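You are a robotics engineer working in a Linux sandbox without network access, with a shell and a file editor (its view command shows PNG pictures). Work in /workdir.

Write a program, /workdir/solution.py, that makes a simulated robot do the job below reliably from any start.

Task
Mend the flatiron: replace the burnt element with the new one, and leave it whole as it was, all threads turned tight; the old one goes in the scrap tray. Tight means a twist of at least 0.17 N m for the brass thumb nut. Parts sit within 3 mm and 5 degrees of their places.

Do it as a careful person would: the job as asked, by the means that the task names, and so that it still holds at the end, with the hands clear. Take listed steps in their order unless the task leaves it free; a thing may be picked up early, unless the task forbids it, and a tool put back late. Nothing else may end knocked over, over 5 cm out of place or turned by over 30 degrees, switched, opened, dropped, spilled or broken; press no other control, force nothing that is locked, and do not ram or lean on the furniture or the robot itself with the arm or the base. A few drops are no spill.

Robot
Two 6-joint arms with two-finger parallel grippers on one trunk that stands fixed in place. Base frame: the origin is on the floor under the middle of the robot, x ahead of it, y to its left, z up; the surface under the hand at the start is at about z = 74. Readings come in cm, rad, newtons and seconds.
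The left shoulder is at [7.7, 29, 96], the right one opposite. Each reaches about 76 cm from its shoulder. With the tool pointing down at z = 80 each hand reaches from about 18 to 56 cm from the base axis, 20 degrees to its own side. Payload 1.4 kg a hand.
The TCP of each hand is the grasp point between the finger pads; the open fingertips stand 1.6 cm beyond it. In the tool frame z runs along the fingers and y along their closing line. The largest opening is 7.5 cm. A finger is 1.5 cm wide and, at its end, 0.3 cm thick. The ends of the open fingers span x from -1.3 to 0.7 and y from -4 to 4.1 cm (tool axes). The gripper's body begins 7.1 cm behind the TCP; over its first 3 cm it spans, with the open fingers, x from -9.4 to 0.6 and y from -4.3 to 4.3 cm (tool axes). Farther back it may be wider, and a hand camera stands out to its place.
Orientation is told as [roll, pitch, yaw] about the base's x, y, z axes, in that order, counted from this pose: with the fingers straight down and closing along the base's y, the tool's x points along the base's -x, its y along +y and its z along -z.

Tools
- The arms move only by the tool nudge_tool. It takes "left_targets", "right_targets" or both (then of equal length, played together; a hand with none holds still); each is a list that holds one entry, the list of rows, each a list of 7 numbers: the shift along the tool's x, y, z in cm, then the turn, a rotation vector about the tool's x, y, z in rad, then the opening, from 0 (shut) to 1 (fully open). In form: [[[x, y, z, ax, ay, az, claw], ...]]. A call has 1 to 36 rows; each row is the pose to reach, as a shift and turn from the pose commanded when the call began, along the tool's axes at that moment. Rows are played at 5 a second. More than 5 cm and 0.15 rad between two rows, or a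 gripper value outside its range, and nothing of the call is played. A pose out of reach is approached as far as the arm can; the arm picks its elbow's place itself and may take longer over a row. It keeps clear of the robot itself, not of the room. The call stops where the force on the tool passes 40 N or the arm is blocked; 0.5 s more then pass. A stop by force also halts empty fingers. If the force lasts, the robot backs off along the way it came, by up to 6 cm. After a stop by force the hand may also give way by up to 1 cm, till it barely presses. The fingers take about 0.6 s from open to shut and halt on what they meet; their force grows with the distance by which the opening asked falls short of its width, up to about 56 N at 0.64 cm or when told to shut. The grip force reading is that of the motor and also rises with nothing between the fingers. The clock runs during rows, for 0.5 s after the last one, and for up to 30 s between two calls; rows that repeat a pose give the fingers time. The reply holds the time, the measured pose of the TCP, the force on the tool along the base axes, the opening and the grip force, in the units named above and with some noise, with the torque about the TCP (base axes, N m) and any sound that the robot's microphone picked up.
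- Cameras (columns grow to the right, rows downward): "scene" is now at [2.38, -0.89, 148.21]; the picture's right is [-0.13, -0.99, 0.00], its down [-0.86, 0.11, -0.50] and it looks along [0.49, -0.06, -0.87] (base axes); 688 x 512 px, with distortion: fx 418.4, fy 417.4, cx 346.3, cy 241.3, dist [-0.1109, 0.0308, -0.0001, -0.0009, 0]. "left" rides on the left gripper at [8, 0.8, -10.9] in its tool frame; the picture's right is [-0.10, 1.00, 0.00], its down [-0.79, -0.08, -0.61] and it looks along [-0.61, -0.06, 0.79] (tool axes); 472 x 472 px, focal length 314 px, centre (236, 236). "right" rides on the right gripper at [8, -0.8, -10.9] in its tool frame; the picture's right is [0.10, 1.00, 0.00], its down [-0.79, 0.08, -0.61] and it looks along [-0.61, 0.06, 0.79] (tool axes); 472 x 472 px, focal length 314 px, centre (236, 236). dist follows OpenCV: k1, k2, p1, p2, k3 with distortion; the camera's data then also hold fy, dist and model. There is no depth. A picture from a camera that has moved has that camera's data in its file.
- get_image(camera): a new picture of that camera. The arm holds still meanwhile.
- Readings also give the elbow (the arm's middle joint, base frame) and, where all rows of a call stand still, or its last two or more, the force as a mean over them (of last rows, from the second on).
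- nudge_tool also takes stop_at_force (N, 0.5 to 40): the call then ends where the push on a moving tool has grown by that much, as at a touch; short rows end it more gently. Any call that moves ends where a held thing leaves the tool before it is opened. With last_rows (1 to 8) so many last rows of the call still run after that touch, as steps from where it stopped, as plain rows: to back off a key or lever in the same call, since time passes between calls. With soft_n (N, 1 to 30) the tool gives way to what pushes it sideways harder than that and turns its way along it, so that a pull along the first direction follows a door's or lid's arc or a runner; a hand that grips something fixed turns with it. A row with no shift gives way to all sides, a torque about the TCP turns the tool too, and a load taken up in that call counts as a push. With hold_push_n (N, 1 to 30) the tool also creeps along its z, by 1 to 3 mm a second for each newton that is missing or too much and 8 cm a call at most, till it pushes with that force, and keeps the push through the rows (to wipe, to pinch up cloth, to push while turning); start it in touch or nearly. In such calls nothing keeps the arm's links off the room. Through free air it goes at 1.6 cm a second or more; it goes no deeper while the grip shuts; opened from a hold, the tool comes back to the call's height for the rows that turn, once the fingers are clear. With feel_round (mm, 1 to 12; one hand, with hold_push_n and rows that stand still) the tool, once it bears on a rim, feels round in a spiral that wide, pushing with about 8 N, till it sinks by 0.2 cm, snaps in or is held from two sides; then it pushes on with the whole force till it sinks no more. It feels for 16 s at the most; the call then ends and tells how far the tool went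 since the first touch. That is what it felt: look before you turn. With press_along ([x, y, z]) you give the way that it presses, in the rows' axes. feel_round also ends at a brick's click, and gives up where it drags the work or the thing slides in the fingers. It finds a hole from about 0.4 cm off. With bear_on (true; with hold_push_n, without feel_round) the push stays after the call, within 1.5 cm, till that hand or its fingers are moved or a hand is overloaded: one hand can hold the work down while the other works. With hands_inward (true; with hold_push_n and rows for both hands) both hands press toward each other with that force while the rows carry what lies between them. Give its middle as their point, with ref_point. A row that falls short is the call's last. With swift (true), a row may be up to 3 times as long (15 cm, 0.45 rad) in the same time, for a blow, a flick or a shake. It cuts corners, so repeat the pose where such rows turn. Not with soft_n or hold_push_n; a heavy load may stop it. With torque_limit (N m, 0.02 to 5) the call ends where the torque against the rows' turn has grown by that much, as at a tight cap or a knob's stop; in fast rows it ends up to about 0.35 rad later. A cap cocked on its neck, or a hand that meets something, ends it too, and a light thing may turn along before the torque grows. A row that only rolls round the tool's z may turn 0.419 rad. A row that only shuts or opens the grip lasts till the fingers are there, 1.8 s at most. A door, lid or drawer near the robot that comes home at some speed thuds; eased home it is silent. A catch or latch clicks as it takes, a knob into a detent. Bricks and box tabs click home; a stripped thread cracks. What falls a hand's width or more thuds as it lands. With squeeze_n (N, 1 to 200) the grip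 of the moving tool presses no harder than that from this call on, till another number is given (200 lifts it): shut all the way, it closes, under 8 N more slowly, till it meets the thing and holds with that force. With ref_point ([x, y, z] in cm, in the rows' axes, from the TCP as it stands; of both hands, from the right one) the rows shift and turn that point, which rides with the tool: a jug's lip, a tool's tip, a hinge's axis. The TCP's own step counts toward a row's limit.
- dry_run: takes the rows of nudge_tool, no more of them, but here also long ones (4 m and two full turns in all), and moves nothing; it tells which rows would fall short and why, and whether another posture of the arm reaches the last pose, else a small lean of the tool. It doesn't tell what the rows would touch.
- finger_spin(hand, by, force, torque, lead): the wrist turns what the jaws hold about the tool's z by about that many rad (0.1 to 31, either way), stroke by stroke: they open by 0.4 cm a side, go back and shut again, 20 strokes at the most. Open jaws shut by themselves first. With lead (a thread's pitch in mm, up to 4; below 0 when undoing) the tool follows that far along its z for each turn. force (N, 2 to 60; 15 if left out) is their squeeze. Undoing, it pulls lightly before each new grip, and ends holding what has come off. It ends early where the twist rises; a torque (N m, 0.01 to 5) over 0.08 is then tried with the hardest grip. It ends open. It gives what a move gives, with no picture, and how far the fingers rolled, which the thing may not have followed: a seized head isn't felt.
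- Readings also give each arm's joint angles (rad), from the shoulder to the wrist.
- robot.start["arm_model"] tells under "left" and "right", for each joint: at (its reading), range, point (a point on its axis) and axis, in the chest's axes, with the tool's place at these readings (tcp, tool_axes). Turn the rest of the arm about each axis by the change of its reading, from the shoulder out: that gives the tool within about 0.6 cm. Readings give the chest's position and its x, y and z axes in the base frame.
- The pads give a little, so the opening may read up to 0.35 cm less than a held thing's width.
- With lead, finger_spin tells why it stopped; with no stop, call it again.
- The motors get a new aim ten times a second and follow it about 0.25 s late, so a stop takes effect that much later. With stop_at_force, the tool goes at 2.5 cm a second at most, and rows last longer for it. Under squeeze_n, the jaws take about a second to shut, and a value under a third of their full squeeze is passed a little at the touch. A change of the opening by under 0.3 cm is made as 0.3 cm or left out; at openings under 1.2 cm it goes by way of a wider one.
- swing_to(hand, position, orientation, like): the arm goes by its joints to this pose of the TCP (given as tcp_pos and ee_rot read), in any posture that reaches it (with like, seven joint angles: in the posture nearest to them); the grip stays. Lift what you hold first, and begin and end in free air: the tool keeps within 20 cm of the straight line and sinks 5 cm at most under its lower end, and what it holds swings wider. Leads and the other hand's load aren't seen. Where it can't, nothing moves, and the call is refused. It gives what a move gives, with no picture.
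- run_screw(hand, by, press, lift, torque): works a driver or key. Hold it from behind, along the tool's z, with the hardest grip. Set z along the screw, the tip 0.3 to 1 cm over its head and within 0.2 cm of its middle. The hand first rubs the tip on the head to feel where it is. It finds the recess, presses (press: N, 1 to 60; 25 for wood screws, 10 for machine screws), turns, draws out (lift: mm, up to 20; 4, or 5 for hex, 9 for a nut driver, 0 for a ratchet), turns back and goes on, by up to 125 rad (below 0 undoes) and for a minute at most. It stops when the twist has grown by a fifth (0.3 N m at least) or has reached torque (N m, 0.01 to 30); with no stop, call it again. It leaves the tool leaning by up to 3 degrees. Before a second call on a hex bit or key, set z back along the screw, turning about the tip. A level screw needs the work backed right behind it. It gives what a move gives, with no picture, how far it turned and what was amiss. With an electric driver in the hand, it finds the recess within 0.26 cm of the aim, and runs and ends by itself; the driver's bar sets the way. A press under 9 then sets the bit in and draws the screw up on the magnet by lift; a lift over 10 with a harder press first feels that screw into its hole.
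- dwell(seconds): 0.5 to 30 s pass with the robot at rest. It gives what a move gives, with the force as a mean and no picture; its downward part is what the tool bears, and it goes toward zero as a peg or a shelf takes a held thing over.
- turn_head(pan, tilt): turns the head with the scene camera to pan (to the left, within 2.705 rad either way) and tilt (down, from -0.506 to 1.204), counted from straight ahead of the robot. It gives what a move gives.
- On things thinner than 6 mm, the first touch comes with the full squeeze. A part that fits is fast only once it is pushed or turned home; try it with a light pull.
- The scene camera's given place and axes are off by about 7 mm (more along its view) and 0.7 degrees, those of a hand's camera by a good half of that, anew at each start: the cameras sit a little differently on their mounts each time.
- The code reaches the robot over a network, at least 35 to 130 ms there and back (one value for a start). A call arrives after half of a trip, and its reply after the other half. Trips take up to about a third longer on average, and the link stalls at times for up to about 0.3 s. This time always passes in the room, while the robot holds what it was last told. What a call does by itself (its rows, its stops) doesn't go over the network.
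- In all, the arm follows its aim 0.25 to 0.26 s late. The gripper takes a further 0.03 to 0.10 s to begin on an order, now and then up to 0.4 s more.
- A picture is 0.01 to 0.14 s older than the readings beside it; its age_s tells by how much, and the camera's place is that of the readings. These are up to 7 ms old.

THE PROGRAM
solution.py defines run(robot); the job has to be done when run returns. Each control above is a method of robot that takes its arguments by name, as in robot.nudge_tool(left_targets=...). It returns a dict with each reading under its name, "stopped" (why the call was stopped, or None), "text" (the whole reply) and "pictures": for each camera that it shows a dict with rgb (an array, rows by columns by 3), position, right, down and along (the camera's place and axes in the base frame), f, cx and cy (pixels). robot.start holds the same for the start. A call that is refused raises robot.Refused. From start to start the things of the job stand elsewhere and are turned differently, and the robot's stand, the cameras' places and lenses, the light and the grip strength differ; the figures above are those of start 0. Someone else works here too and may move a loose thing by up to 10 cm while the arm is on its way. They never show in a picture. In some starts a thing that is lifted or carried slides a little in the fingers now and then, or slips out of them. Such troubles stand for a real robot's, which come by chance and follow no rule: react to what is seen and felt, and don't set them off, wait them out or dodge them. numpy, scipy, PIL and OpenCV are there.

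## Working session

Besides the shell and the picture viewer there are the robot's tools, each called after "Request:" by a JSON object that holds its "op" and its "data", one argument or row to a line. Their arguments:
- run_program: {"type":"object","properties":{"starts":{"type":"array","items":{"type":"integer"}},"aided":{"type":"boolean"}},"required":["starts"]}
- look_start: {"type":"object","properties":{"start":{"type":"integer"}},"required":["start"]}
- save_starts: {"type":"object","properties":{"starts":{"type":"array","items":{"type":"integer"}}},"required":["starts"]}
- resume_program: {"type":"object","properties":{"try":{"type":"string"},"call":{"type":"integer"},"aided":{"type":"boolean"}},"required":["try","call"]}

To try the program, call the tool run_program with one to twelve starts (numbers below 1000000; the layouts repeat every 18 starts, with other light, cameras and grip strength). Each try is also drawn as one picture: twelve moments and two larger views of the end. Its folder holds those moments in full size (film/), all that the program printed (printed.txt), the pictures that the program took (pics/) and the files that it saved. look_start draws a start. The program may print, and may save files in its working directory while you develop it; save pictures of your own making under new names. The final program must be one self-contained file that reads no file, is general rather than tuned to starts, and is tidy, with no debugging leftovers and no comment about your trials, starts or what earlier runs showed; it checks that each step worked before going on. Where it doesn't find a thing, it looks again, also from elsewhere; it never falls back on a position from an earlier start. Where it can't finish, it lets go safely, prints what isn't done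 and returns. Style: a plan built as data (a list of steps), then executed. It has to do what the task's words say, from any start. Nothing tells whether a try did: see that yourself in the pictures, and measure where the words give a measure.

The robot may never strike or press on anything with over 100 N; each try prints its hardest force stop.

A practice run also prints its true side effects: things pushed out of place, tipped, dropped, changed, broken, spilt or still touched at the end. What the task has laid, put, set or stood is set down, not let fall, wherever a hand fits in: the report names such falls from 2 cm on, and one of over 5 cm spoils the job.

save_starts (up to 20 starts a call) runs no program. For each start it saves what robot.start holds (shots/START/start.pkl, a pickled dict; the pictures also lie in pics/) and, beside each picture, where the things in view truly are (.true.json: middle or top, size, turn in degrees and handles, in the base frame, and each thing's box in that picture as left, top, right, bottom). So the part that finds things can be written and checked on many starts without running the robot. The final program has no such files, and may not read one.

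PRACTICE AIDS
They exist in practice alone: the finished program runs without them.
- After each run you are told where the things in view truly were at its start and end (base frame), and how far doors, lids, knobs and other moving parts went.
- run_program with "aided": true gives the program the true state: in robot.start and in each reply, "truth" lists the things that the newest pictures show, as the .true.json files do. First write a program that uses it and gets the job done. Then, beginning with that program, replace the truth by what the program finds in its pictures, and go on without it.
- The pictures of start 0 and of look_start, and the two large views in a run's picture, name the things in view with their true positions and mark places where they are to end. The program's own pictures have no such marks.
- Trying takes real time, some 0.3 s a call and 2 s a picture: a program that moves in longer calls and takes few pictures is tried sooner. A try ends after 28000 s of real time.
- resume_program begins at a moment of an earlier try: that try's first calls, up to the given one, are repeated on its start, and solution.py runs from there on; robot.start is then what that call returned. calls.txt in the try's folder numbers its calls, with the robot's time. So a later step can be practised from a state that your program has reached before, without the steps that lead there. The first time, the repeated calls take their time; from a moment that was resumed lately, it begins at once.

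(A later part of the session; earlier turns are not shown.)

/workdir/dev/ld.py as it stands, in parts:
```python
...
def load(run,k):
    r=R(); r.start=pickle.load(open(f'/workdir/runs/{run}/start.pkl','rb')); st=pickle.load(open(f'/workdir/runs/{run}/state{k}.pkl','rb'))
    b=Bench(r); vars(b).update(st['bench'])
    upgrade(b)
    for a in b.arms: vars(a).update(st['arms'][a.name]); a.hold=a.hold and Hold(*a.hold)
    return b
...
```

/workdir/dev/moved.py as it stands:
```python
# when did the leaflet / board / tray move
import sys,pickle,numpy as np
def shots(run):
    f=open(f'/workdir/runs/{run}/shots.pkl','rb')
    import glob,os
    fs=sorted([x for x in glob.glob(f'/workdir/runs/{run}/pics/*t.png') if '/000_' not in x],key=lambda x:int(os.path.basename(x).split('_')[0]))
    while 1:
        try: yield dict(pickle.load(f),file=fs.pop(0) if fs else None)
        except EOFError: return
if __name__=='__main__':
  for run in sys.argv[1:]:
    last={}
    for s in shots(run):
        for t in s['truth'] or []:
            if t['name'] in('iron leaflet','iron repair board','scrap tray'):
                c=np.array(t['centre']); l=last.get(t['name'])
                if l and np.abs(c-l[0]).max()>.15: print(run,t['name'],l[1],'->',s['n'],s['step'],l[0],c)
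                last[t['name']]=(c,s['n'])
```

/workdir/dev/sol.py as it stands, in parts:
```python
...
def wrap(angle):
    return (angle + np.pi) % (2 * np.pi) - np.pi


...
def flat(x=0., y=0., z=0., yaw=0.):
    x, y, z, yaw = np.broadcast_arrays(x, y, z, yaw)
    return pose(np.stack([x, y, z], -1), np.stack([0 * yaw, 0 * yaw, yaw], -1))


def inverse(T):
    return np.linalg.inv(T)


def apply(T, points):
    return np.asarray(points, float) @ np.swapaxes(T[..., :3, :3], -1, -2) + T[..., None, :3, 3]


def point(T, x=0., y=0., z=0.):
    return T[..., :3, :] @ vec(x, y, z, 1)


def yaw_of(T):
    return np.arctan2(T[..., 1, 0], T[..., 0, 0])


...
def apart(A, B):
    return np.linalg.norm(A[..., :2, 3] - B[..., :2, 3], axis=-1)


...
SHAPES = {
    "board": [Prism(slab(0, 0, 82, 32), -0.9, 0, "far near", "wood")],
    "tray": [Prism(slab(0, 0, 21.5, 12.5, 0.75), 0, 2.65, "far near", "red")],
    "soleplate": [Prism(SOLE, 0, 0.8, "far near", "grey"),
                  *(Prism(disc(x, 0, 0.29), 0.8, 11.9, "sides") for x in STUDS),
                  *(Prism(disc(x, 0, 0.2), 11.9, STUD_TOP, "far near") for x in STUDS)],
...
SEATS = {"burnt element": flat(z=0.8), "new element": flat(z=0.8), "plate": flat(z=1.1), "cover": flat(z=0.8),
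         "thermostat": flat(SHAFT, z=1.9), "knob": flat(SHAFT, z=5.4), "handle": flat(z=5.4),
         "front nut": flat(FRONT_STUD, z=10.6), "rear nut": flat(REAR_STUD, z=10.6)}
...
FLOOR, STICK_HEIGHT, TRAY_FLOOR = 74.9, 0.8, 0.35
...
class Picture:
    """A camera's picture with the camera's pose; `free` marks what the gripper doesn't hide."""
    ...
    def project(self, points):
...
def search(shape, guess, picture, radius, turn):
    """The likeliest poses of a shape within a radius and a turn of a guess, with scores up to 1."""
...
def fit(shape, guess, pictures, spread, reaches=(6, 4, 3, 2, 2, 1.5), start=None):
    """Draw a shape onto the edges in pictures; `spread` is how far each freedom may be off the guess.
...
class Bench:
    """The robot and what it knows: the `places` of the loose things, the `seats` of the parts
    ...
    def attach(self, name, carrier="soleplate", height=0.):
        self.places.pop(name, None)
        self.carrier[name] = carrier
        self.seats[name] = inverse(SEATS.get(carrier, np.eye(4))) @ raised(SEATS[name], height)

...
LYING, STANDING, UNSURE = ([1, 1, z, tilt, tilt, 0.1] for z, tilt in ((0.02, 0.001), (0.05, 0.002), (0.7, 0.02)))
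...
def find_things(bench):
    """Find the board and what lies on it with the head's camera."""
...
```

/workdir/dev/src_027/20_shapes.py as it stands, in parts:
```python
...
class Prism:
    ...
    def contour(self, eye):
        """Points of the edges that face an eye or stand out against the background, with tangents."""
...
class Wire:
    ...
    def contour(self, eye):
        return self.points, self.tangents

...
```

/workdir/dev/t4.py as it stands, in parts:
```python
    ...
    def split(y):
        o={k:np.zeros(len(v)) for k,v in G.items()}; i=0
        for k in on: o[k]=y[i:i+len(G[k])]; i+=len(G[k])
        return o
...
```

View /tmp/a.png

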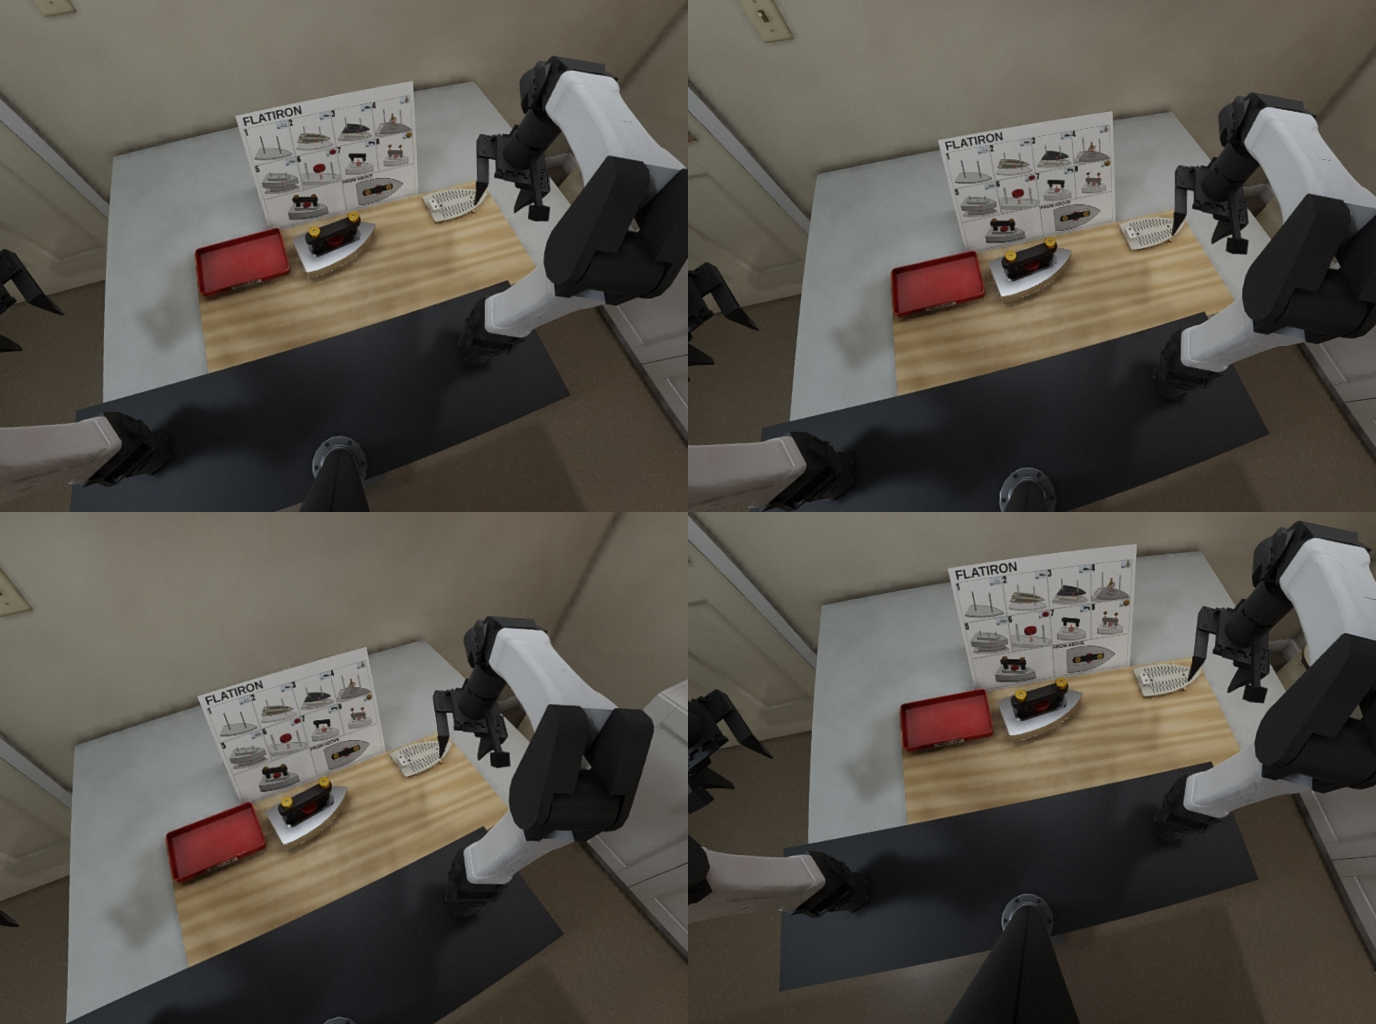

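```bash
cd /workdir; cat dev/src/50_bench.py | sed -n 1,175p; cat runs/027_start136/pics/006_scene.json
```

```text
# --------------------------------------------------------------------------------- the bench

@functools.cache
def footprint(name):
    """Points spread over the underside of the room that a thing takes up."""
    prism = BULK[name][0]
    spots = np.vstack([prism.outline, prism.rim[4::9], 0.35 * prism.rim[::16] + 0.65 * prism.rim.mean(0)])
    return np.c_[spots, np.full(len(spots), prism.bottom)]


def clearance(points, prisms):
    """The least distance of each set of points from the prisms."""
    return np.min([np.maximum(prism.outside(points), points[..., 2] - prism.top).min(-1) for prism in prisms], axis=0)


class Bench:
    """The robot and what it knows: the `places` of the loose things, the `seats` of the parts
    that ride on a `carrier`, and the `spots` that are kept free to lay things on."""

    def __init__(self, robot):
        self.robot = robot
        self.arms = self.right, self.left = Arm(robot, "right"), Arm(robot, "left")
        self.scene_error, self.levelling = np.eye(4), np.eye(4)
        self.places, self.spots, self.home, self.lost = {"robot": np.eye(4)}, {}, None, None
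        self.carrier = {name: "soleplate" for name in SEATS if name != "new element"}
        self.seats = dict(SEATS)
        self.attach("thermostat", "plate")
        self.random = np.random.default_rng(0)

    def root(self, name):
        return self.root(self.carrier[name]) if name in self.carrier else name

    def members(self, name):
        """A loose thing and the parts that ride on it."""
        return [name] + [rider for rider in self.carrier if self.root(rider) == name]

    def on_root(self, name):
        return self.on_root(self.carrier[name]) @ self.seats[name] if name in self.carrier else np.eye(4)

    def pose_of(self, name):
        return self.places[self.root(name)] @ self.on_root(name)

    def on_iron(self, name, place, within=1.5):
        """Whether a part at this place is in or above its seat."""
        return name in SEATS and apart(place, self.places["soleplate"] @ SEATS[name]) < within

    def shape(self, name, only=None):
        """A loose thing with its riders. The thermostat, which has play, or all but `only` just hide the rest."""
        shown = {only} if only else {name} | SEATS.keys() - {"thermostat"}
        return [prism.moved(self.on_root(member), member in shown)
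                for member in self.members(name) for prism in SHAPES[member]]

    def attach(self, name, carrier="soleplate", height=0.):
        self.places.pop(name, None)
        self.carrier[name] = carrier
        self.seats[name] = inverse(SEATS.get(carrier, np.eye(4))) @ raised(SEATS[name], height)

    def detach(self, name):
        self.places[name] = self.pose_of(name)
        self.carrier.pop(name, None)

    def obstacles(self, *ignored, spots=()):
        ignored = {*ignored, *(arm.held for arm in self.arms)}
        return [prism.moved(T) for name, T in [*self.places.items(), *spots] if name not in ignored
                for prism in BULK[name]]

    def random_spots(self, count):
        return self.places["board"] @ flat(*self.random.uniform([-39, -14, 0, -2], [39, 14, 0, 2], (count, 4)).T)

    def support(self, name, spots):
        """How far the bearing part of a thing lies inside the board's edge."""
        core = footprint(name) * [0.75, 0.6, 1] - [1.5, 0, 0]
        return -SHAPES["board"][0].outside(apply(inverse(self.places["board"]) @ spots, core)).max(-1)


# ---------------------------------------------------------------------------------- planning

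AMPLE = 2.5
BENEATH = {"new element": "sticks", "plate": "burnt element", "burnt element": "tray"}


def reach_ease(bench, arm, tools, lift=5.):
    wrist_room = clearance(apply(inverse(bench.places["board"]), arm.wrist(tools)), BULK["board"])
    return np.min([arm.leeway(tools), arm.leeway(raised(tools, lift)), wrist_room], axis=0)


def hold_ease(bench, arm, name, hold, places):
    """The margin, of reach and of room, with which a hand can take a thing at these places."""
    tools = places @ hold.tool
    hull = hand_hull(hold.opening)
    rooms = [clearance(apply(tools, hull), bench.obstacles(name, BENEATH.get(name))),
             apply(tools, hull[hull[:, 2] < -4.5])[..., 2].min(-1) - FLOOR]
    return np.minimum(np.min([reach_ease(bench, arm, tools), *rooms], axis=0), AMPLE)


def grips(bench, name):
    return [(arm, hold._replace(yaw=hold.yaw - flip, pitch=hold.pitch + lean)) for arm in bench.arms
            for hold in HOLDS[name] for flip in (0, np.pi) for lean in 0.12 * np.arange(-8, 8)]


def grip_eases(bench, name, places):
    """How well each grip suits each place; the fingers should point down and have to close level."""
    return np.array([hold_ease(bench, arm, name, hold, places) - (np.pi - tilt_of(places @ hold.tool))
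                     - 10 * (places @ hold.tool)[:, 2, 1] ** 2 for arm, hold in grips(bench, name)])


def move_eases(bench, name, ends, places):
    """For each of the ends, how well the best grip serves for a move between it and each place."""
    between = grip_eases(bench, name, places)
    return np.array([np.minimum(between, end[:, None]).max(0) for end in grip_eases(bench, name, np.array(ends)).T])


def free_spots(bench, name):
    spots = bench.random_spots(6000)
    room = np.minimum(bench.support(name, spots), clearance(apply(spots, footprint(name)), bench.obstacles(name)))
    if room.max() < 0.7:
        raise Trouble(f"there is no room for the {name}")
    return spots[room >= np.clip(room.max() - 0.7, 0.7, 2)][:300]


def work_at(name):
    """The tool poses, each with its gap and lift, that the right hand takes up at a thing's spot."""
    if name == "soleplate":
        return [(SEATS[part] @ HOLDS[part][0].tool, HOLDS[part][0].opening, STUD_TOP + 3.5 - SEATS[part][2, 3])
                for part in SEATS]
    hold = HOLDS[name][0]
    prying = [(WEDGE.tool, WEDGE.width, 5.), (PRIED["plate"] @ hold.tool, hold.opening, 5.)]
    return [(hold.tool, hold.opening, 5.)] + prying * (name == "plate")


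@functools.cache
def claim(name):
    """Points on a thing at its spot and on the hand that works there."""
    points = [apply(tool, hand_hull(gap)) for tool, gap, _ in work_at(name)]
    if name == "soleplate":
        points.append(np.c_[disc(SHAFT, 0, 11.5) * [1.4, 1], np.full(20, 19.5)])
    return np.unique(np.vstack([footprint(name), *points]), axis=0)


def work_ease(bench, name, spots, obstacles):
    """The margin, of reach and of room, with which the right hand can work on a thing at these spots."""
    reaches = [reach_ease(bench, bench.right, spots @ tool, lift) for tool, _, lift in work_at(name)]
    rooms = [bench.support(name, spots), clearance(apply(spots, claim(name)), obstacles)]
    return np.minimum(np.min(reaches + rooms, axis=0), AMPLE)


def work_spots(bench, name, obstacles):
    spots = bench.random_spots(12000)
    spots = spots[np.minimum(bench.right.leeway(spots @ work_at(name)[0][0]), bench.support(name, spots)) > 0][:1500]
    ease = work_ease(bench, name, spots, obstacles)
    if not np.any(ease > 0):
        raise Trouble(f"there is no room for the {name}")
    return spots[ease > min(ease.max() - 0.8, 0)]


def best_spot(bench, name, options, spots, ignored):
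    """The option that leaves the most margin beside the spots of the other things, and that margin."""
    others = [(other, spot) for other, spot in spots.items() if other != name]
    ease = work_ease(bench, name, options, bench.obstacles(ignored, spots=others))
    for other, spot in others:
        ease = np.minimum(ease, clearance(apply(inverse(options) @ spot, claim(other)), BULK[name]))
    return options[ease.argmax()], ease.max()


def spot_for(bench, name):
    """The spot kept for a thing, or a new one if something lies there now."""
    obstacles = bench.obstacles(name)
    if name not in bench.spots or work_ease(bench, name, bench.spots[name], obstacles) < 0:
        bench.spots[name] = best_spot(bench, name, work_spots(bench, name, obstacles), bench.spots, name)[0]
    return bench.spots[name]


def lay_out(bench, choices, fixed):
{"position": [2.05, -2.02, 148.13], "right": [-0.2902, -0.957, 0.0], "down": [-0.8368, 0.2538, -0.4852], "along": [0.4643, -0.1408, -0.8744], "f": 334.1, "cx": 346.3, "cy": 241.3, "fy": 333.3, "dist": [-0.1109, 0.0308, -0.0001, -0.0009, 0], "model": "radial", "age_s": 0.026}
```

```bash
cd /workdir/dev; cat > t44.py <<'EOF'
# replay find_things on the first clear head picture of each run
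import os; os.environ['OMP_NUM_THREADS']='1'
from ld import *
import multiprocessing as mp
def scene(f):
    d=json.load(open(f[:-4]+'.json')); d['rgb']=cv2.imread(f)[...,::-1]; return Picture(d)
def one(f):
    P=scene(f); b=Bench.__new__(Bench); b.places={}; b.carrier={n:'soleplate' for n in SEATS if n!='new element'}; b.seats=dict(SEATS); b.attach('thermostat','plate')
    out=[]; rec=[]; sc=[]
    F,S,Rc=sol.fit,sol.search,sol.recognise
    def fit_(*a,**k): o=F(*a,**k); rec.append(o); return o
    def search_(*a,**k): o=S(*a,**k); sc[:]=[s for s,_ in o]; return o
    def rec_(b,name,*a,**k):
        rec.clear(); ok=Rc(b,name,*a,**k)
        m=[(s/max(r[2],.4)+r[1]*min(r[2]/.25,1))/2 for s,r in zip(sc,rec)]
        best=rec[int(np.argmax(m))][0]
        rival=max([x for x,r in zip(m,rec) if apart(r[0],best)>4 or abs(wrap(yaw_of(r[0])-yaw_of(best)))>.5],default=0)
        out.append(f'{name[:4]} {"ok" if ok else "NO"} m{max(m):.2f}/{rival:.2f} s{rec[-1][1]:.2f}'); out[-1]+=f' {point(rec[-1][0])[:2].round()}' if not ok else ''; return ok
    sol.fit,sol.search,sol.recognise,sol.overview=fit_,search_,rec_,lambda b:P
    try: sol.find_things(b)
    except AttributeError: pass
    sol.fit,sol.search,sol.recognise=F,S,Rc
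    return f.split('/')[3]+' '+f[-13:-10]+' '+' | '.join(out)
if __name__=='__main__':
    fs=sorted(glob.glob('/workdir/runs/027_start136/pics/*_scene.png'))[1:]
    seen=set()
    for r in sorted(glob.glob('/workdir/runs/0[12]*_start*'))[::-1]:
        g=sorted(glob.glob(r+'/pics/*_scene.png'))
        if len(g)>1 and int(g[1][-13:-10])<9 and r.split('_')[-1] not in seen: fs.append(g[1]); seen.add(r.split('_')[-1])
    print(len(fs),os.cpu_count())
    with mp.Pool(2) as p:
        for l in p.imap(one,fs[:int(sys.argv[1])]): print(l,flush=True)
EOF
time timeout 560 python t44.py 70
```

```text
110 2
027_start136 006 boar ok m0.58/0.57 s0.57 | sole ok m0.74/0.53 s0.85 | tray ok m0.89/0.00 s0.93 | new  NO m0.43/0.43 s0.37 [ 15. -30.]
027_start136 011 boar ok m0.58/0.58 s0.53 | sole ok m0.77/0.00 s0.86 | tray ok m0.90/0.00 s0.95 | new  ok m0.72/0.44 s0.91
027_start136 016 boar ok m0.58/0.57 s0.58 | sole ok m0.74/0.55 s0.85 | tray ok m0.90/0.00 s0.94 | new  NO m0.45/0.00 s0.38 [ 15. -29.]
027_start136 021 boar ok m0.59/0.56 s0.58 | sole ok m0.71/0.56 s0.80 | tray ok m0.88/0.00 s0.91 | new  NO m0.44/0.41 s0.43 [ 15. -30.]
027_start136 026 boar ok m0.58/0.56 s0.56 | sole ok m0.74/0.55 s0.81 | tray ok m0.90/0.00 s0.96 | new  NO m0.44/0.41 s0.41 [ 15. -30.]
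027_start136 031 boar ok m0.58/0.56 s0.57 | sole ok m0.74/0.00 s0.86 | tray ok m0.88/0.00 s0.92 | new  NO m0.44/0.42 s0.35 [ 15. -30.]
027_start136 036 boar ok m0.58/0.58 s0.58 | sole ok m0.74/0.00 s0.84 | tray ok m0.91/0.00 s0.96 | new  NO m0.48/0.43 s0.44 [ 15. -25.]
027_start136 041 boar ok m0.58/0.57 s0.57 | sole ok m0.74/0.55 s0.82 | tray ok m0.88/0.00 s0.91 | new  NO m0.44/0.44 s0.43 [ 15. -30.]
027_start144 006 boar ok m0.68/0.58 s0.63 | sole ok m0.76/0.55 s0.83 | tray ok m0.92/0.00 s0.96 | new  ok m0.78/0.44 s0.93
027_start143 006 boar ok m0.70/0.59 s0.75 | sole ok m0.73/0.00 s0.93 | tray ok m0.92/0.00 s0.92 | new  ok m0.75/0.45 s0.95
027_start142 006 boar ok m0.69/0.46 s0.72 | sole ok m0.74/0.00 s0.91 | tray ok m0.94/0.00 s0.97 | new  ok m0.80/0.45 s0.97
027_start141 006 boar ok m0.77/0.56 s0.83 | sole ok m0.78/0.00 s0.90 | tray ok m0.94/0.00 s0.96 | new  ok m0.76/0.42 s0.92
027_start140 006 boar ok m0.53/0.45 s0.56 | sole ok m0.73/0.00 s0.90 | tray ok m0.92/0.00 s0.96 | new  ok m0.81/0.46 s0.91
027_start139 006 boar ok m0.74/0.56 s0.79 | sole ok m0.75/0.00 s0.90 | tray ok m0.94/0.00 s0.97 | new  ok m0.84/0.53 s0.97
027_start138 006 boar ok m0.76/0.58 s0.85 | sole ok m0.75/0.00 s0.88 | tray ok m0.95/0.00 s0.98 | new  ok m0.83/0.43 s0.97
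027_start137 006 boar ok m0.66/0.58 s0.63 | sole ok m0.69/0.00 s0.81 | tray ok m0.92/0.00 s0.93 | new  ok m0.82/0.49 s0.97
027_start136 006 boar ok m0.58/0.57 s0.57 | sole ok m0.74/0.53 s0.85 | tray ok m0.89/0.00 s0.93 | new  NO m0.43/0.43 s0.37 [ 15. -30.]
027_start135 006 boar ok m0.73/0.61 s0.75 | sole ok m0.79/0.00 s0.88 | tray ok m0.93/0.00 s0.96 | new  ok m0.82/0.50 s0.98
026_start134 006 boar ok m0.67/0.54 s0.65 | sole ok m0.75/0.00 s0.83 | tray ok m0.92/0.00 s0.97 | new  ok m0.73/0.49 s0.91
026_start133 006 boar ok m0.61/0.49 s0.52 | sole ok m0.76/0.62 s0.87 | tray ok m0.92/0.00 s0.94 | new  ok m0.73/0.50 s0.92
026_start132 006 boar ok m0.64/0.57 s0.64 | sole ok m0.68/0.00 s0.82 | tray ok m0.89/0.00 s0.92 | new  ok m0.74/0.42 s0.89
026_start131 006 boar ok m0.75/0.00 s0.80 | sole ok m0.70/0.00 s0.89 | tray ok m0.95/0.00 s0.99 | new  ok m0.80/0.59 s0.97
026_start130 006 boar ok m0.70/0.53 s0.73 | sole ok m0.80/0.00 s0.89 | tray ok m0.92/0.00 s0.95 | new  ok m0.81/0.43 s0.92
026_start129 006 boar ok m0.74/0.58 s0.78 | sole ok m0.67/0.00 s0.84 | tray ok m0.92/0.00 s0.94 | new  ok m0.80/0.60 s0.95
026_start128 006 boar ok m0.73/0.61 s0.73 | sole ok m0.78/0.60 s0.85 | tray ok m0.94/0.00 s0.98 | new  ok m0.85/0.00 s0.99
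026_start127 006 boar ok m0.72/0.55 s0.84 | sole ok m0.71/0.00 s0.88 | tray ok m0.96/0.00 s0.98 | new  ok m0.85/0.44 s0.98
026_start126 006 boar ok m0.63/0.50 s0.60 | sole ok m0.77/0.00 s0.86 | tray ok m0.95/0.00 s0.96 | new  ok m0.81/0.42 s0.97
026_start125 006 boar ok m0.59/0.51 s0.62 | sole ok m0.71/0.00 s0.90 | tray ok m0.94/0.00 s0.97 | new  ok m0.76/0.39 s0.93
025_start124 006 boar ok m0.76/0.56 s0.87 | sole ok m0.73/0.00 s0.90 | tray ok m0.95/0.00 s0.98 | new  ok m0.82/0.00 s0.97
025_start123 006 boar ok m0.74/0.54 s0.80 | sole ok m0.75/0.00 s0.86 | tray ok m0.94/0.00 s0.97 | new  ok m0.79/0.44 s0.94
025_start122 006 boar ok m0.56/0.47 s0.63 | sole ok m0.68/0.00 s0.88 | tray ok m0.93/0.00 s0.97 | new  ok m0.84/0.47 s0.97
025_start121 006 boar ok m0.70/0.00 s0.76 | sole ok m0.70/0.00 s0.89 | tray ok m0.95/0.00 s0.96 | new  ok m0.76/0.50 s0.87
025_start120 006 boar ok m0.78/0.56 s0.86 | sole ok m0.71/0.00 s0.89 | tray ok m0.94/0.00 s0.97 | new  ok m0.81/0.41 s0.96
025_start119 006 boar ok m0.69/0.62 s0.67 | sole ok m0.66/0.00 s0.79 | tray ok m0.92/0.00 s0.92 | new  ok m0.80/0.55 s0.98
025_start118 006 boar ok m0.71/0.66 s0.71 | sole ok m0.77/0.00 s0.84 | tray ok m0.96/0.00 s0.99 | new  ok m0.77/0.50 s0.94
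025_start113 006 boar ok m0.75/0.54 s0.80 | sole ok m0.70/0.48 s0.89 | tray ok m0.94/0.00 s0.94 | new  ok m0.77/0.41 s0.89
025_start110 006 boar ok m0.72/0.60 s0.70 | sole ok m0.83/0.64 s0.90 | tray ok m0.93/0.00 s0.96 | new  ok m0.86/0.00 s0.98
025_start109 006 boar ok m0.63/0.51 s0.61 | sole ok m0.60/0.00 s0.68 | tray ok m0.96/0.00 s0.99 | new  ok m0.78/0.53 s0.95
024_start117 006 boar ok m0.70/0.58 s0.70 | sole ok m0.78/0.58 s0.89 | tray ok m0.97/0.00 s0.98 | new  ok m0.79/0.47 s0.92
024_start116 006 boar ok m0.62/0.52 s0.59 | sole ok m0.79/0.00 s0.90 | tray ok m0.95/0.00 s0.97 | new  ok m0.78/0.49 s0.94
024_start115 006 boar ok m0.65/0.52 s0.59 | sole ok m0.80/0.59 s0.90 | tray ok m0.89/0.00 s0.89 | new  ok m0.81/0.60 s0.95
024_start114 006 boar ok m0.60/0.00 s0.52 | sole ok m0.71/0.00 s0.86 | tray ok m0.92/0.00 s0.94 | new  ok m0.78/0.57 s0.93
024_start112 006 boar ok m0.74/0.53 s0.81 | sole ok m0.81/0.61 s0.98 | tray ok m0.95/0.00 s0.97 | new  ok m0.80/0.44 s0.95
024_start111 006 boar ok m0.72/0.54 s0.72 | sole ok m0.74/0.00 s0.89 | tray ok m0.96/0.00 s0.99 | new  ok m0.82/0.00 s0.95
024_start108 006 boar ok m0.69/0.56 s0.75 | sole ok m0.65/0.55 s0.66 | tray ok m0.94/0.00 s0.95 | new  ok m0.71/0.44 s0.86
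023_start98 006 boar ok m0.70/0.54 s0.70 | sole ok m0.79/0.00 s0.92 | tray ok m0.92/0.00 s0.96 | new  ok m0.83/0.52 s0.98
023_start97 006 boar ok m0.72/0.60 s0.75 | sole ok m0.77/0.00 s0.86 | tray ok m0.91/0.00 s0.92 | new  ok m0.78/0.55 s0.96
023_start95 006 boar ok m0.79/0.56 s0.89 | sole ok m0.81/0.00 s0.96 | tray ok m0.94/0.00 s0.97 | new  ok m0.80/0.59 s0.98
023_start93 006 boar ok m0.63/0.41 s0.65 | sole ok m0.68/0.00 s0.87 | tray ok m0.95/0.00 s0.99 | new  ok m0.79/0.41 s0.95
023_start92 006 boar ok m0.76/0.60 s0.82 | sole ok m0.67/0.00 s0.82 | tray ok m0.95/0.00 s0.97 | new  ok m0.79/0.47 s0.92
023_start91 006 boar ok m0.63/0.52 s0.68 | sole ok m0.64/0.00 s0.83 | tray ok m0.93/0.00 s0.97 | new  ok m0.70/0.52 s0.87
023_start90 006 boar ok m0.67/0.56 s0.67 | sole ok m0.74/0.00 s0.88 | tray ok m0.96/0.00 s0.98 | new  ok m0.82/0.00 s0.95
023_start107 006 boar ok m0.70/0.44 s0.68 | sole ok m0.78/0.60 s0.91 | tray ok m0.94/0.00 s0.98 | new  ok m0.77/0.57 s0.92
023_start105 006 boar ok m0.64/0.50 s0.60 | sole ok m0.83/0.00 s0.95 | tray ok m0.93/0.00 s0.96 | new  ok m0.81/0.42 s0.95
023_start104 006 boar ok m0.58/0.54 s0.58 | sole ok m0.74/0.00 s0.92 | tray ok m0.90/0.00 s0.94 | new  ok m0.82/0.00 s0.93
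022_start89 006 boar ok m0.69/0.00 s0.73 | sole ok m0.76/0.00 s0.90 | tray ok m0.94/0.00 s0.99 | new  ok m0.76/0.41 s0.95
022_start88 006 boar ok m0.63/0.52 s0.68 | sole ok m0.61/0.00 s0.76 | tray ok m0.94/0.00 s0.94 | new  ok m0.75/0.57 s0.94
022_start85 006 boar ok m0.65/0.00 s0.64 | sole ok m0.68/0.00 s0.81 | tray ok m0.95/0.00 s0.98 | new  ok m0.77/0.47 s0.92
022_start84 006 boar ok m0.76/0.60 s0.81 | sole ok m0.69/0.00 s0.84 | tray ok m0.94/0.00 s0.97 | new  ok m0.79/0.46 s0.93
022_start83 006 boar ok m0.64/0.59 s0.55 | sole ok m0.70/0.00 s0.79 | tray ok m0.94/0.00 s0.95 | new  ok m0.82/0.48 s0.97
022_start82 006 boar ok m0.67/0.62 s0.65 | sole ok m0.81/0.00 s0.89 | tray ok m0.95/0.00 s0.97 | new  ok m0.80/0.63 s0.93
022_start81 006 boar ok m0.66/0.61 s0.64 | sole ok m0.75/0.00 s0.80 | tray ok m0.93/0.00 s0.96 | new  ok m0.73/0.51 s0.88
022_start78 006 boar ok m0.72/0.47 s0.73 | sole ok m0.72/0.00 s0.88 | tray ok m0.85/0.00 s0.87 | new  ok m0.80/0.43 s0.97
022_start77 006 boar ok m0.75/0.57 s0.80 | sole ok m0.74/0.00 s0.94 | tray ok m0.94/0.00 s0.96 | new  ok m0.76/0.41 s0.93
022_start76 006 boar ok m0.78/0.51 s0.85 | sole ok m0.84/0.00 s0.95 | tray ok m0.95/0.00 s0.97 | new  ok m0.84/0.00 s0.96
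021_start71 006 boar ok m0.77/0.00 s0.86 | sole ok m0.74/0.00 s0.89 | tray ok m0.96/0.00 s0.99 | new  ok m0.71/0.41 s0.87
021_start69 006 boar ok m0.70/0.55 s0.78 | sole ok m0.73/0.00 s0.85 | tray ok m0.93/0.00 s0.96 | new  ok m0.80/0.42 s0.97
021_start68 006 boar ok m0.61/0.48 s0.65 | sole ok m0.75/0.00 s0.89 | tray ok m0.94/0.00 s0.97 | new  ok m0.85/0.00 s0.93
021_start67 006 boar ok m0.71/0.56 s0.73 | sole ok m0.71/0.00 s0.83 | tray ok m0.90/0.00 s0.87 | new  ok m0.83/0.52 s0.95
021_start62 006 boar ok m0.59/0.43 s0.69 | sole ok m0.76/0.00 s0.90 | tray ok m0.96/0.00 s0.99 | new  ok m0.77/0.59 s0.92
real	6m14.234s
user	12m9.625s
sys	0m10.143s
```

```bash
cd /workdir/dev; cat > t45.py <<'EOF'
from t44 import *
ims=[]
for n in (6,11):
    f=f'/workdir/runs/027_start136/pics/{n:03d}_scene.png'; P=scene(f); im=cv2.imread(f)
    sh=SHAPES['board']
    for (s,T),col in zip(search(sh,flat(42,-10,FLOOR,-np.pi/2),P,30,np.pi/2),[(0,255,0),(255,0,255),(255,255,0)]):
        T2,share,iv=fit(sh,T,[P],LYING); print(n,round(s,2),point(T2),np.degrees(yaw_of(T2)).round(),round(share,2),iv)
        for u in P.project(apply(T2,contour(sh,point(inverse(T2)@P.eye))[0])): cv2.circle(im,tuple(u.astype(int)),1,col,-1)
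    ims.append(im)
cv2.imwrite('/tmp/a.png',np.hstack(ims))
EOF
python t45.py; cat src/20_shapes.py | sed -n 1,120p
```

```text
6 0.62 [ 35.05 -17.41  74.9 ] -90.0 0.52 1.0
6 0.59 [34.87  5.33 74.9 ] -90.0 0.57 1.0
6 0.52 [34.94 -3.47 74.9 ] -90.0 0.46 1.0
11 0.63 [ 34.98 -17.45  74.9 ] -90.0 0.53 1.0
11 0.59 [34.79  5.29 74.9 ] -89.0 0.57 1.0
11 0.53 [34.87 -4.49 74.9 ] -90.0 0.46 1.0


# ------------------------------------------------------------------------------------ shapes

def disc(x, y, radius):
    angles = np.arange(20) * np.pi / 10
    return np.c_[x + radius * np.cos(angles), y + radius * np.sin(angles)]


def slab(x, y, length, width, corner=0.):
    """A rectangle with rounded corners."""
    arc = np.linspace(0, np.pi / 2, 6) if corner else vec(0)
    return np.vstack([
        vec(x + sx * (length / 2 - corner), y + sy * (width / 2 - corner))
        + corner * np.c_[np.cos(arc + k * np.pi / 2), np.sin(arc + k * np.pi / 2)]
        for k, (sx, sy) in enumerate([(1, 1), (-1, 1), (-1, -1), (1, -1)])])


def boat(stations, half_widths):
    side = np.c_[stations, half_widths]
    return np.vstack([side * [1, -1], side[::-1]])


class Prism:
    """A convex upright prism; without height it is a mark or the mouth of a hole.

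    Its `edges` are those that show in a picture: the far and the near rim of the top,
    the foot, and the upright sides. `shade` is the look of its top.
    """

    def __init__(self, outline, bottom, top, edges="far near foot sides", shade=None):
        self.outline, self.bottom, self.top, self.edges, self.shade = outline, bottom, top, edges, shade
        sides = np.roll(outline, -1, 0) - outline
        lengths = np.linalg.norm(sides, axis=1)
        self.normals = unit(sides)[:, ::-1] * [1, -1]
        self.limits = (self.normals * outline).sum(1)
        count = int(np.clip(lengths.sum() / 0.35, 14, 200))
        along = (np.arange(count) + 0.5) * lengths.sum() / count
        self.side = np.searchsorted(np.cumsum(lengths), along)
        self.tangents = np.c_[unit(sides)[self.side], np.zeros(count)]
        rest = along - (np.cumsum(lengths) - lengths)[self.side]
        self.rim = outline[self.side] + rest[:, None] * self.tangents[:, :2]

    def outside(self, points):
        """How far points lie outside the outline."""
        return (points[..., :2] @ self.normals.T - self.limits).max(-1)

    def contour(self, eye):
        """Points of the edges that face an eye or stand out against the background, with tangents."""
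        ahead = self.normals @ eye[:2] - self.limits
        height = self.top - self.bottom
        rim = np.c_[self.rim, np.full(len(self.rim), self.top)]
        wall = ahead[self.side] * height / ((eye - rim) ** 2).sum(1)
        top = np.where(wall > 0, "near" in self.edges, "far" in self.edges)
        foot = ((wall > 0.008) | (eye[2] < self.bottom)) & ("foot" in self.edges)
        points, tangents = [rim[top], rim[foot] - [0, 0, height]], [self.tangents[top], self.tangents[foot]]
        if "sides" in self.edges:
            heights = np.arange(self.bottom + 0.2, self.top - 0.1, 0.3)
            for corner in self.outline[(ahead > 0) != np.roll(ahead > 0, 1)]:
                points.append(np.c_[np.tile(corner, (len(heights), 1)), heights])
                tangents.append(np.tile([0., 0, 1], (len(heights), 1)))
        return np.vstack(points), np.vstack(tangents)

    def hides(self, points, eye):
        normals = np.vstack([np.c_[self.normals, np.zeros(len(self.normals))], [0, 0, 1], [0, 0, -1]])
        room = np.r_[self.limits, self.top, -self.bottom] - 0.02 - points @ normals.T
        rate = (eye - points) @ normals.T + 1e-9
        enter = np.where(rate < 0, room / rate, 0).max(1)
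        return enter < np.where(rate > 0, room / rate, 1).min(1)

    def moved(self, T, shown=True):
        outline = self.outline @ flat(yaw=yaw_of(T))[:2, :2].T + T[:2, 3]
        return Prism(outline, self.bottom + T[2, 3], self.top + T[2, 3], *([self.edges, self.shade] if shown else [""]))

    def corners(self):
        return np.array([(x, y, z) for x, y in self.outline for z in (self.bottom, self.top)])

    def face(self):
        """Points spread over the top."""
        middle, rim = self.rim.mean(0), self.rim[::len(self.rim) // 10]
        spots = np.vstack([middle + share * (rim - middle) for share in (0.5, 0.8)])
        return np.c_[spots, np.full(len(spots), self.top)]


class Wire:
    """A chain of straight edges that hides nothing."""

    def __init__(self, corners):
        legs = [np.linspace(a, b, 5 + int(np.linalg.norm(b - a) / 0.2))[1:-1] for a, b in zip(corners, corners[1:])]
        self.points = np.vstack(legs)
        self.tangents = unit(np.vstack([np.gradient(leg, axis=0) for leg in legs]))

    def contour(self, eye):
        return self.points, self.tangents

    def hides(self, points, eye):
        return np.zeros(len(points), bool)


def hidden(shape, points, eye):
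    return np.any([prism.hides(points, eye) for prism in shape], axis=0)


def contour(shape, eye):
    """The edge points of a list of prisms that an eye can see, and their tangents."""
    points, tangents = (np.vstack(column) for column in zip(*(prism.contour(eye) for prism in shape)))
    seen = ~hidden(shape, points, eye)
    return points[seen], tangents[seen]
```

View /tmp/a.png

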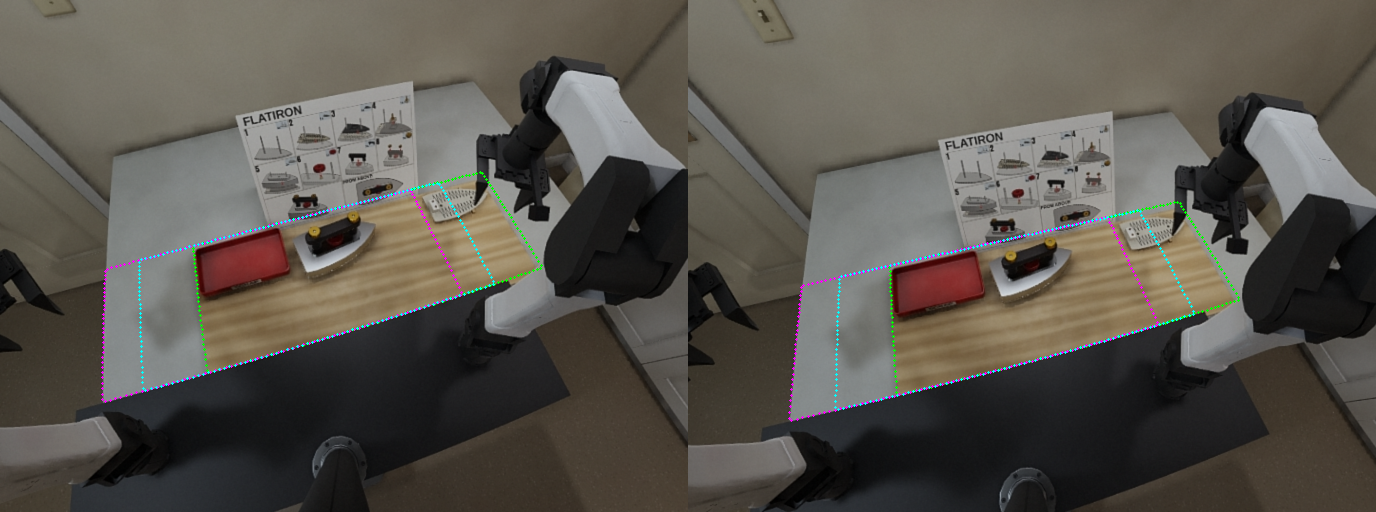

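```bash
cd /workdir/dev; cat src/45_calibration.py; sed -n 175,290p src/50_bench.py
```

```text
# ------------------------------------------------------------------------------- calibration

def features(picture):
    """Keypoints of a picture as rays in the camera's frame, and their descriptors."""
    grey = cv2.cvtColor(picture.rgb, cv2.COLOR_RGB2GRAY)
    grey = np.clip(grey * 150 / np.median(grey[picture.free > 0]), 0, 255).astype(np.uint8)
    sift = cv2.SIFT_create(contrastThreshold=0.02, sigma=1.3, enable_precise_upscale=True)
    keys, descriptors = sift.detectAndCompute(grey, cv2.erode(picture.free, np.ones((9, 9), np.uint8)))
    if len(keys) < 20:
        return np.zeros((2, 3)), np.zeros((2, 128), np.float32)
    small = np.array([key.size < 14 for key in keys])
    bent = (np.array([key.pt for key in keys])[small] - picture.centre) / picture.focal
    rays = cv2.undistortPoints(bent[:, None], np.eye(3), picture.dist)[:, 0]
    return np.c_[rays, np.ones(len(rays))], descriptors[small]


def matches(pictures):
    """Rays to the same spot from two pictures: the pictures' numbers and the rays, pair by pair."""
    found, numbers, rays = [features(picture) for picture in pictures], [], []
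    for i, j in itertools.combinations(range(len(pictures)), 2):
        pairs = np.array([(found[i][0][best.queryIdx], found[j][0][best.trainIdx])
                          for best, next_best in cv2.BFMatcher().knnMatch(found[i][1], found[j][1], k=2)
                          if best.distance < 0.7 * next_best.distance])
        if len(pairs) >= 15:
            agree = cv2.findEssentialMat(pairs[:, 0, :2].copy(), pairs[:, 1, :2].copy(), np.eye(3),
                                         cv2.RANSAC, 0.99, 0.0025)[1]
            if agree is not None and agree.sum() >= 12:
                rays.extend(pairs[agree.ravel() > 0])
                numbers.extend([(i, j)] * int(agree.sum()))
    return np.array(numbers), np.array(rays)


def ray_misses(eyes, numbers, rays):
    """The angles by which matched rays fail to meet."""
    first, second = np.einsum("nkab,nkb->kna", eyes[numbers][..., :3, :3], unit(rays))
    baseline = eyes[numbers[:, 0], :3, 3] - eyes[numbers[:, 1], :3, 3]
    one, other = np.cross(baseline, first), np.cross(baseline, second)
    return (one * second).sum(1) / np.sqrt((one ** 2 + other ** 2).sum(1))


def mount_from_fingers(arm, pictures):
    """The pose of a hand's camera on its tool. In the mean of many pictures only the fingers are sharp."""
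    mean = Picture({**arm.robot.start["pictures"][arm.name], "rgb": np.mean([p.rgb for p in pictures], 0)}, arm.mount)
    shift, share, _ = fit([Wire(finger[:7]) for finger in fingers(arm.gap)], np.eye(4), [mean],
                          [0.6] * 3 + [0.008] * 3, (30, 20, 15, 10, 6, 4, 3, 2))
    if share < 0.8:
        raise Trouble(f"the {arm.name} camera doesn't show the fingers")
    return inverse(shift) @ arm.mount


def calibrate(scene, views):
    """Set the offsets of the arms' joints so that all pictures agree; gives the scene camera's error."""
    numbers, rays = matches([scene] + [picture for pictures in views.values() for picture in pictures])
    if len(rays) < 500:
        raise Trouble("the pictures have too little in common")
    numbers, rays = (column[::1 + len(rays) // 8000] for column in (numbers, rays))
    motors = {arm: arm.motors(np.array([picture.tool for picture in views[arm]])) for arm in views}
    mounts = {arm: arm.mount for arm in views}
    spread = np.repeat([0.7, 0.012] + [0.02, 0.045, 0.05, 0.004, 0.7] * len(views), 3)

    def misses(unknowns):
        values = unknowns * spread
        eyes = [scene.given @ pose(values[:3], values[3:6])]
        for arm, own in zip(views, values[6:].reshape(-1, 15)):
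            arm.offsets, arm.mount = own[:6], pose(own[6:9], own[9:12]) @ mounts[arm]
            eyes.extend(pose(own[12:]) @ arm.forward(motors[arm] + arm.bend(motors[arm])) @ arm.mount)
        return ray_misses(np.array(eyes), numbers, rays)

    best = np.zeros(len(spread))
    for scale in (0.05, 0.01, 0.003, 0.0015):
        best = least_squares(lambda x: np.r_[np.arctan(misses(x) / scale) * np.sqrt(600 / len(rays)), x],
                             best, max_nfev=10).x
    if np.median(np.abs(misses(best))) > 0.003:
        raise Trouble("the pictures don't agree")
    for arm, own in zip(views, (best * spread)[6:].reshape(-1, 15)):
        arm.shift(pose(own[12:]))
    return pose(*(best * spread)[:6].reshape(2, 3))
def lay_out(bench, choices, fixed):
    """Give each thing a spot, then let them shuffle apart; gives the least margin and the spots."""
    spots, margins = dict(fixed), {}
    for shuffle in np.geomspace(2.5, 0.4, 9):
        for name in (name for name in choices if name not in fixed):
            tried = bench.random.choice(choices[name], 50)
            if name in spots:
                shifts = bench.random.normal(0, shuffle, (50, 4)) * [1, 1, 0, 0.1]
                tried = np.vstack([[spots[name]], spots[name] @ flat(*shifts.T), tried])
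            spots[name], margins[name] = best_spot(bench, name, tried, spots, "soleplate")
        if min(margins.values()) >= AMPLE:
            break
    return min(margins.values()), spots


def arrange(bench):
    """Choose where the iron is worked on, at best where it stands, and where its parts wait."""
    obstacles, iron, element = bench.obstacles("soleplate"), bench.places["soleplate"], bench.places["new element"]
    choices = {name: work_spots(bench, name, obstacles)
               for name in ("soleplate", "plate", "cover", "new element", "handle", "knob", "front nut", "rear nut")}
    for name in ("soleplate", "new element"):
        direct, = move_eases(bench, name, [bench.places[name]], choices[name][:300])
        choices[name] = choices[name][:300][direct > direct.max() - 0.6]
    at_hand = hold_ease(bench, bench.right, "new element", ELEMENT_HOLDS[0], element) > 0.5
    may_stay, best = work_ease(bench, "soleplate", iron, obstacles) > 1, 0.
    for attempt in range(16):
        stays = may_stay and attempt < 2
        margin, spots = lay_out(bench, choices, dict([("new element", element)] * int(at_hand)
                                                     + [("soleplate", iron)] * int(stays)))
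        if margin + stays / 2 > best:
            best, bench.spots = margin + stays / 2, spots
        if best > 2:
            break
    if not bench.spots:
        raise Trouble("there is no room to work on the board")


def needed_lift(bench, points):
    """How far each set of points has to rise to pass over the board and everything on it."""
    tops = [np.where(prism.outside(points) < (1.8 if prism.top < FLOOR + 15 else 0), prism.top, FLOOR)
            for prism in bench.obstacles()]
    return np.maximum(np.max(tops - points[..., 2], axis=(0, -1)) + 1.8, 0)


def direct_ways(arm, goal):
    """Poses on the straight line to a goal, and on the curve along which the joints turn evenly."""
    curve = arm.forward(np.linspace(arm.joints(arm.aim), arm.joints(goal), 41))
    headings = np.unwrap(yaw_of(curve))
    turn = headings[-1] - headings[0]
    lean = step_between(arm.aim, flat(yaw=-turn) @ goal)[3:]
    straight = flat(yaw=np.linspace(0, turn, 41)) @ pose(turn=np.linspace(0, lean, 41)) @ arm.aim
    straight[:, :3, 3] = np.linspace(point(arm.aim), point(goal), 41)
    return straight, curve


def route(bench, arm, goal):
    """A low and short way from straight over the tool to straight over a goal. Loads stay over the board."""
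    ways, early = [], np.interp(np.arange(41), [0, 8, 32], [0, 1, 0])[:, None]
    for size, direct in itertools.product(np.linspace(0, 9, 25), direct_ways(arm, goal)):
        first, last = detours = bench.random.normal(0, size, (2, 3)) * [1, 1, 0] * bench.random.integers(0, 2, (2, 1))
        way = pose(early * first + early[::-1] * last) @ direct
        lift = np.pad(needed_lift(bench, arm.hull(way)), 1)
        lift = np.max([lift[:-2], lift[1:-1], lift[2:]], axis=0)
        way = raised(way, np.minimum(np.maximum.accumulate(lift), np.maximum.accumulate(lift[::-1])[::-1]))
        strain = max(0.2 - arm.leeway(way).min(), 0)
        overhang = max(1 - bench.support(arm.held, way @ arm.grasp).min(), 0) if arm.held else 0
        ways.append((way[:, 2, 3].mean() + 0.3 * np.linalg.norm(detours, axis=1).sum() + 10 * strain + overhang, way))
        if strain + overhang == 0 and lift.max() < max(lift[0], lift[-1], 4) + 1:
            break
    way = min(ways, key=lambda entry: entry[0])[1]
    if arm.leeway(way).min() < -2 or arm.leeway(goal) < -0.5:
        raise Trouble(f"the {arm.name} hand has no free way")
    return way


def travel(bench, arm, goal):
    """Move a hand through free air; the other one first gets out of the way."""
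    if goal is not arm.rest:
        withdraw(bench, *(other for other in bench.arms if other is not arm))
    way, pace = route(bench, arm, goal), 2.5 if arm.held else 4.
    if way[0][2, 3] > arm.aim[2, 3] + 1:
        arm.follow(line(arm.aim, way[0], 2.))
    arm.swing(way, pace)
    if way[-1][2, 3] > goal[2, 3] + 0.2:
        arm.follow(line(arm.aim, goal, 2.))


def withdraw(bench, *arms):
    for arm in arms or bench.arms:
        if arm.miss(arm.rest) > 3:
            travel(bench, arm, arm.rest)
```

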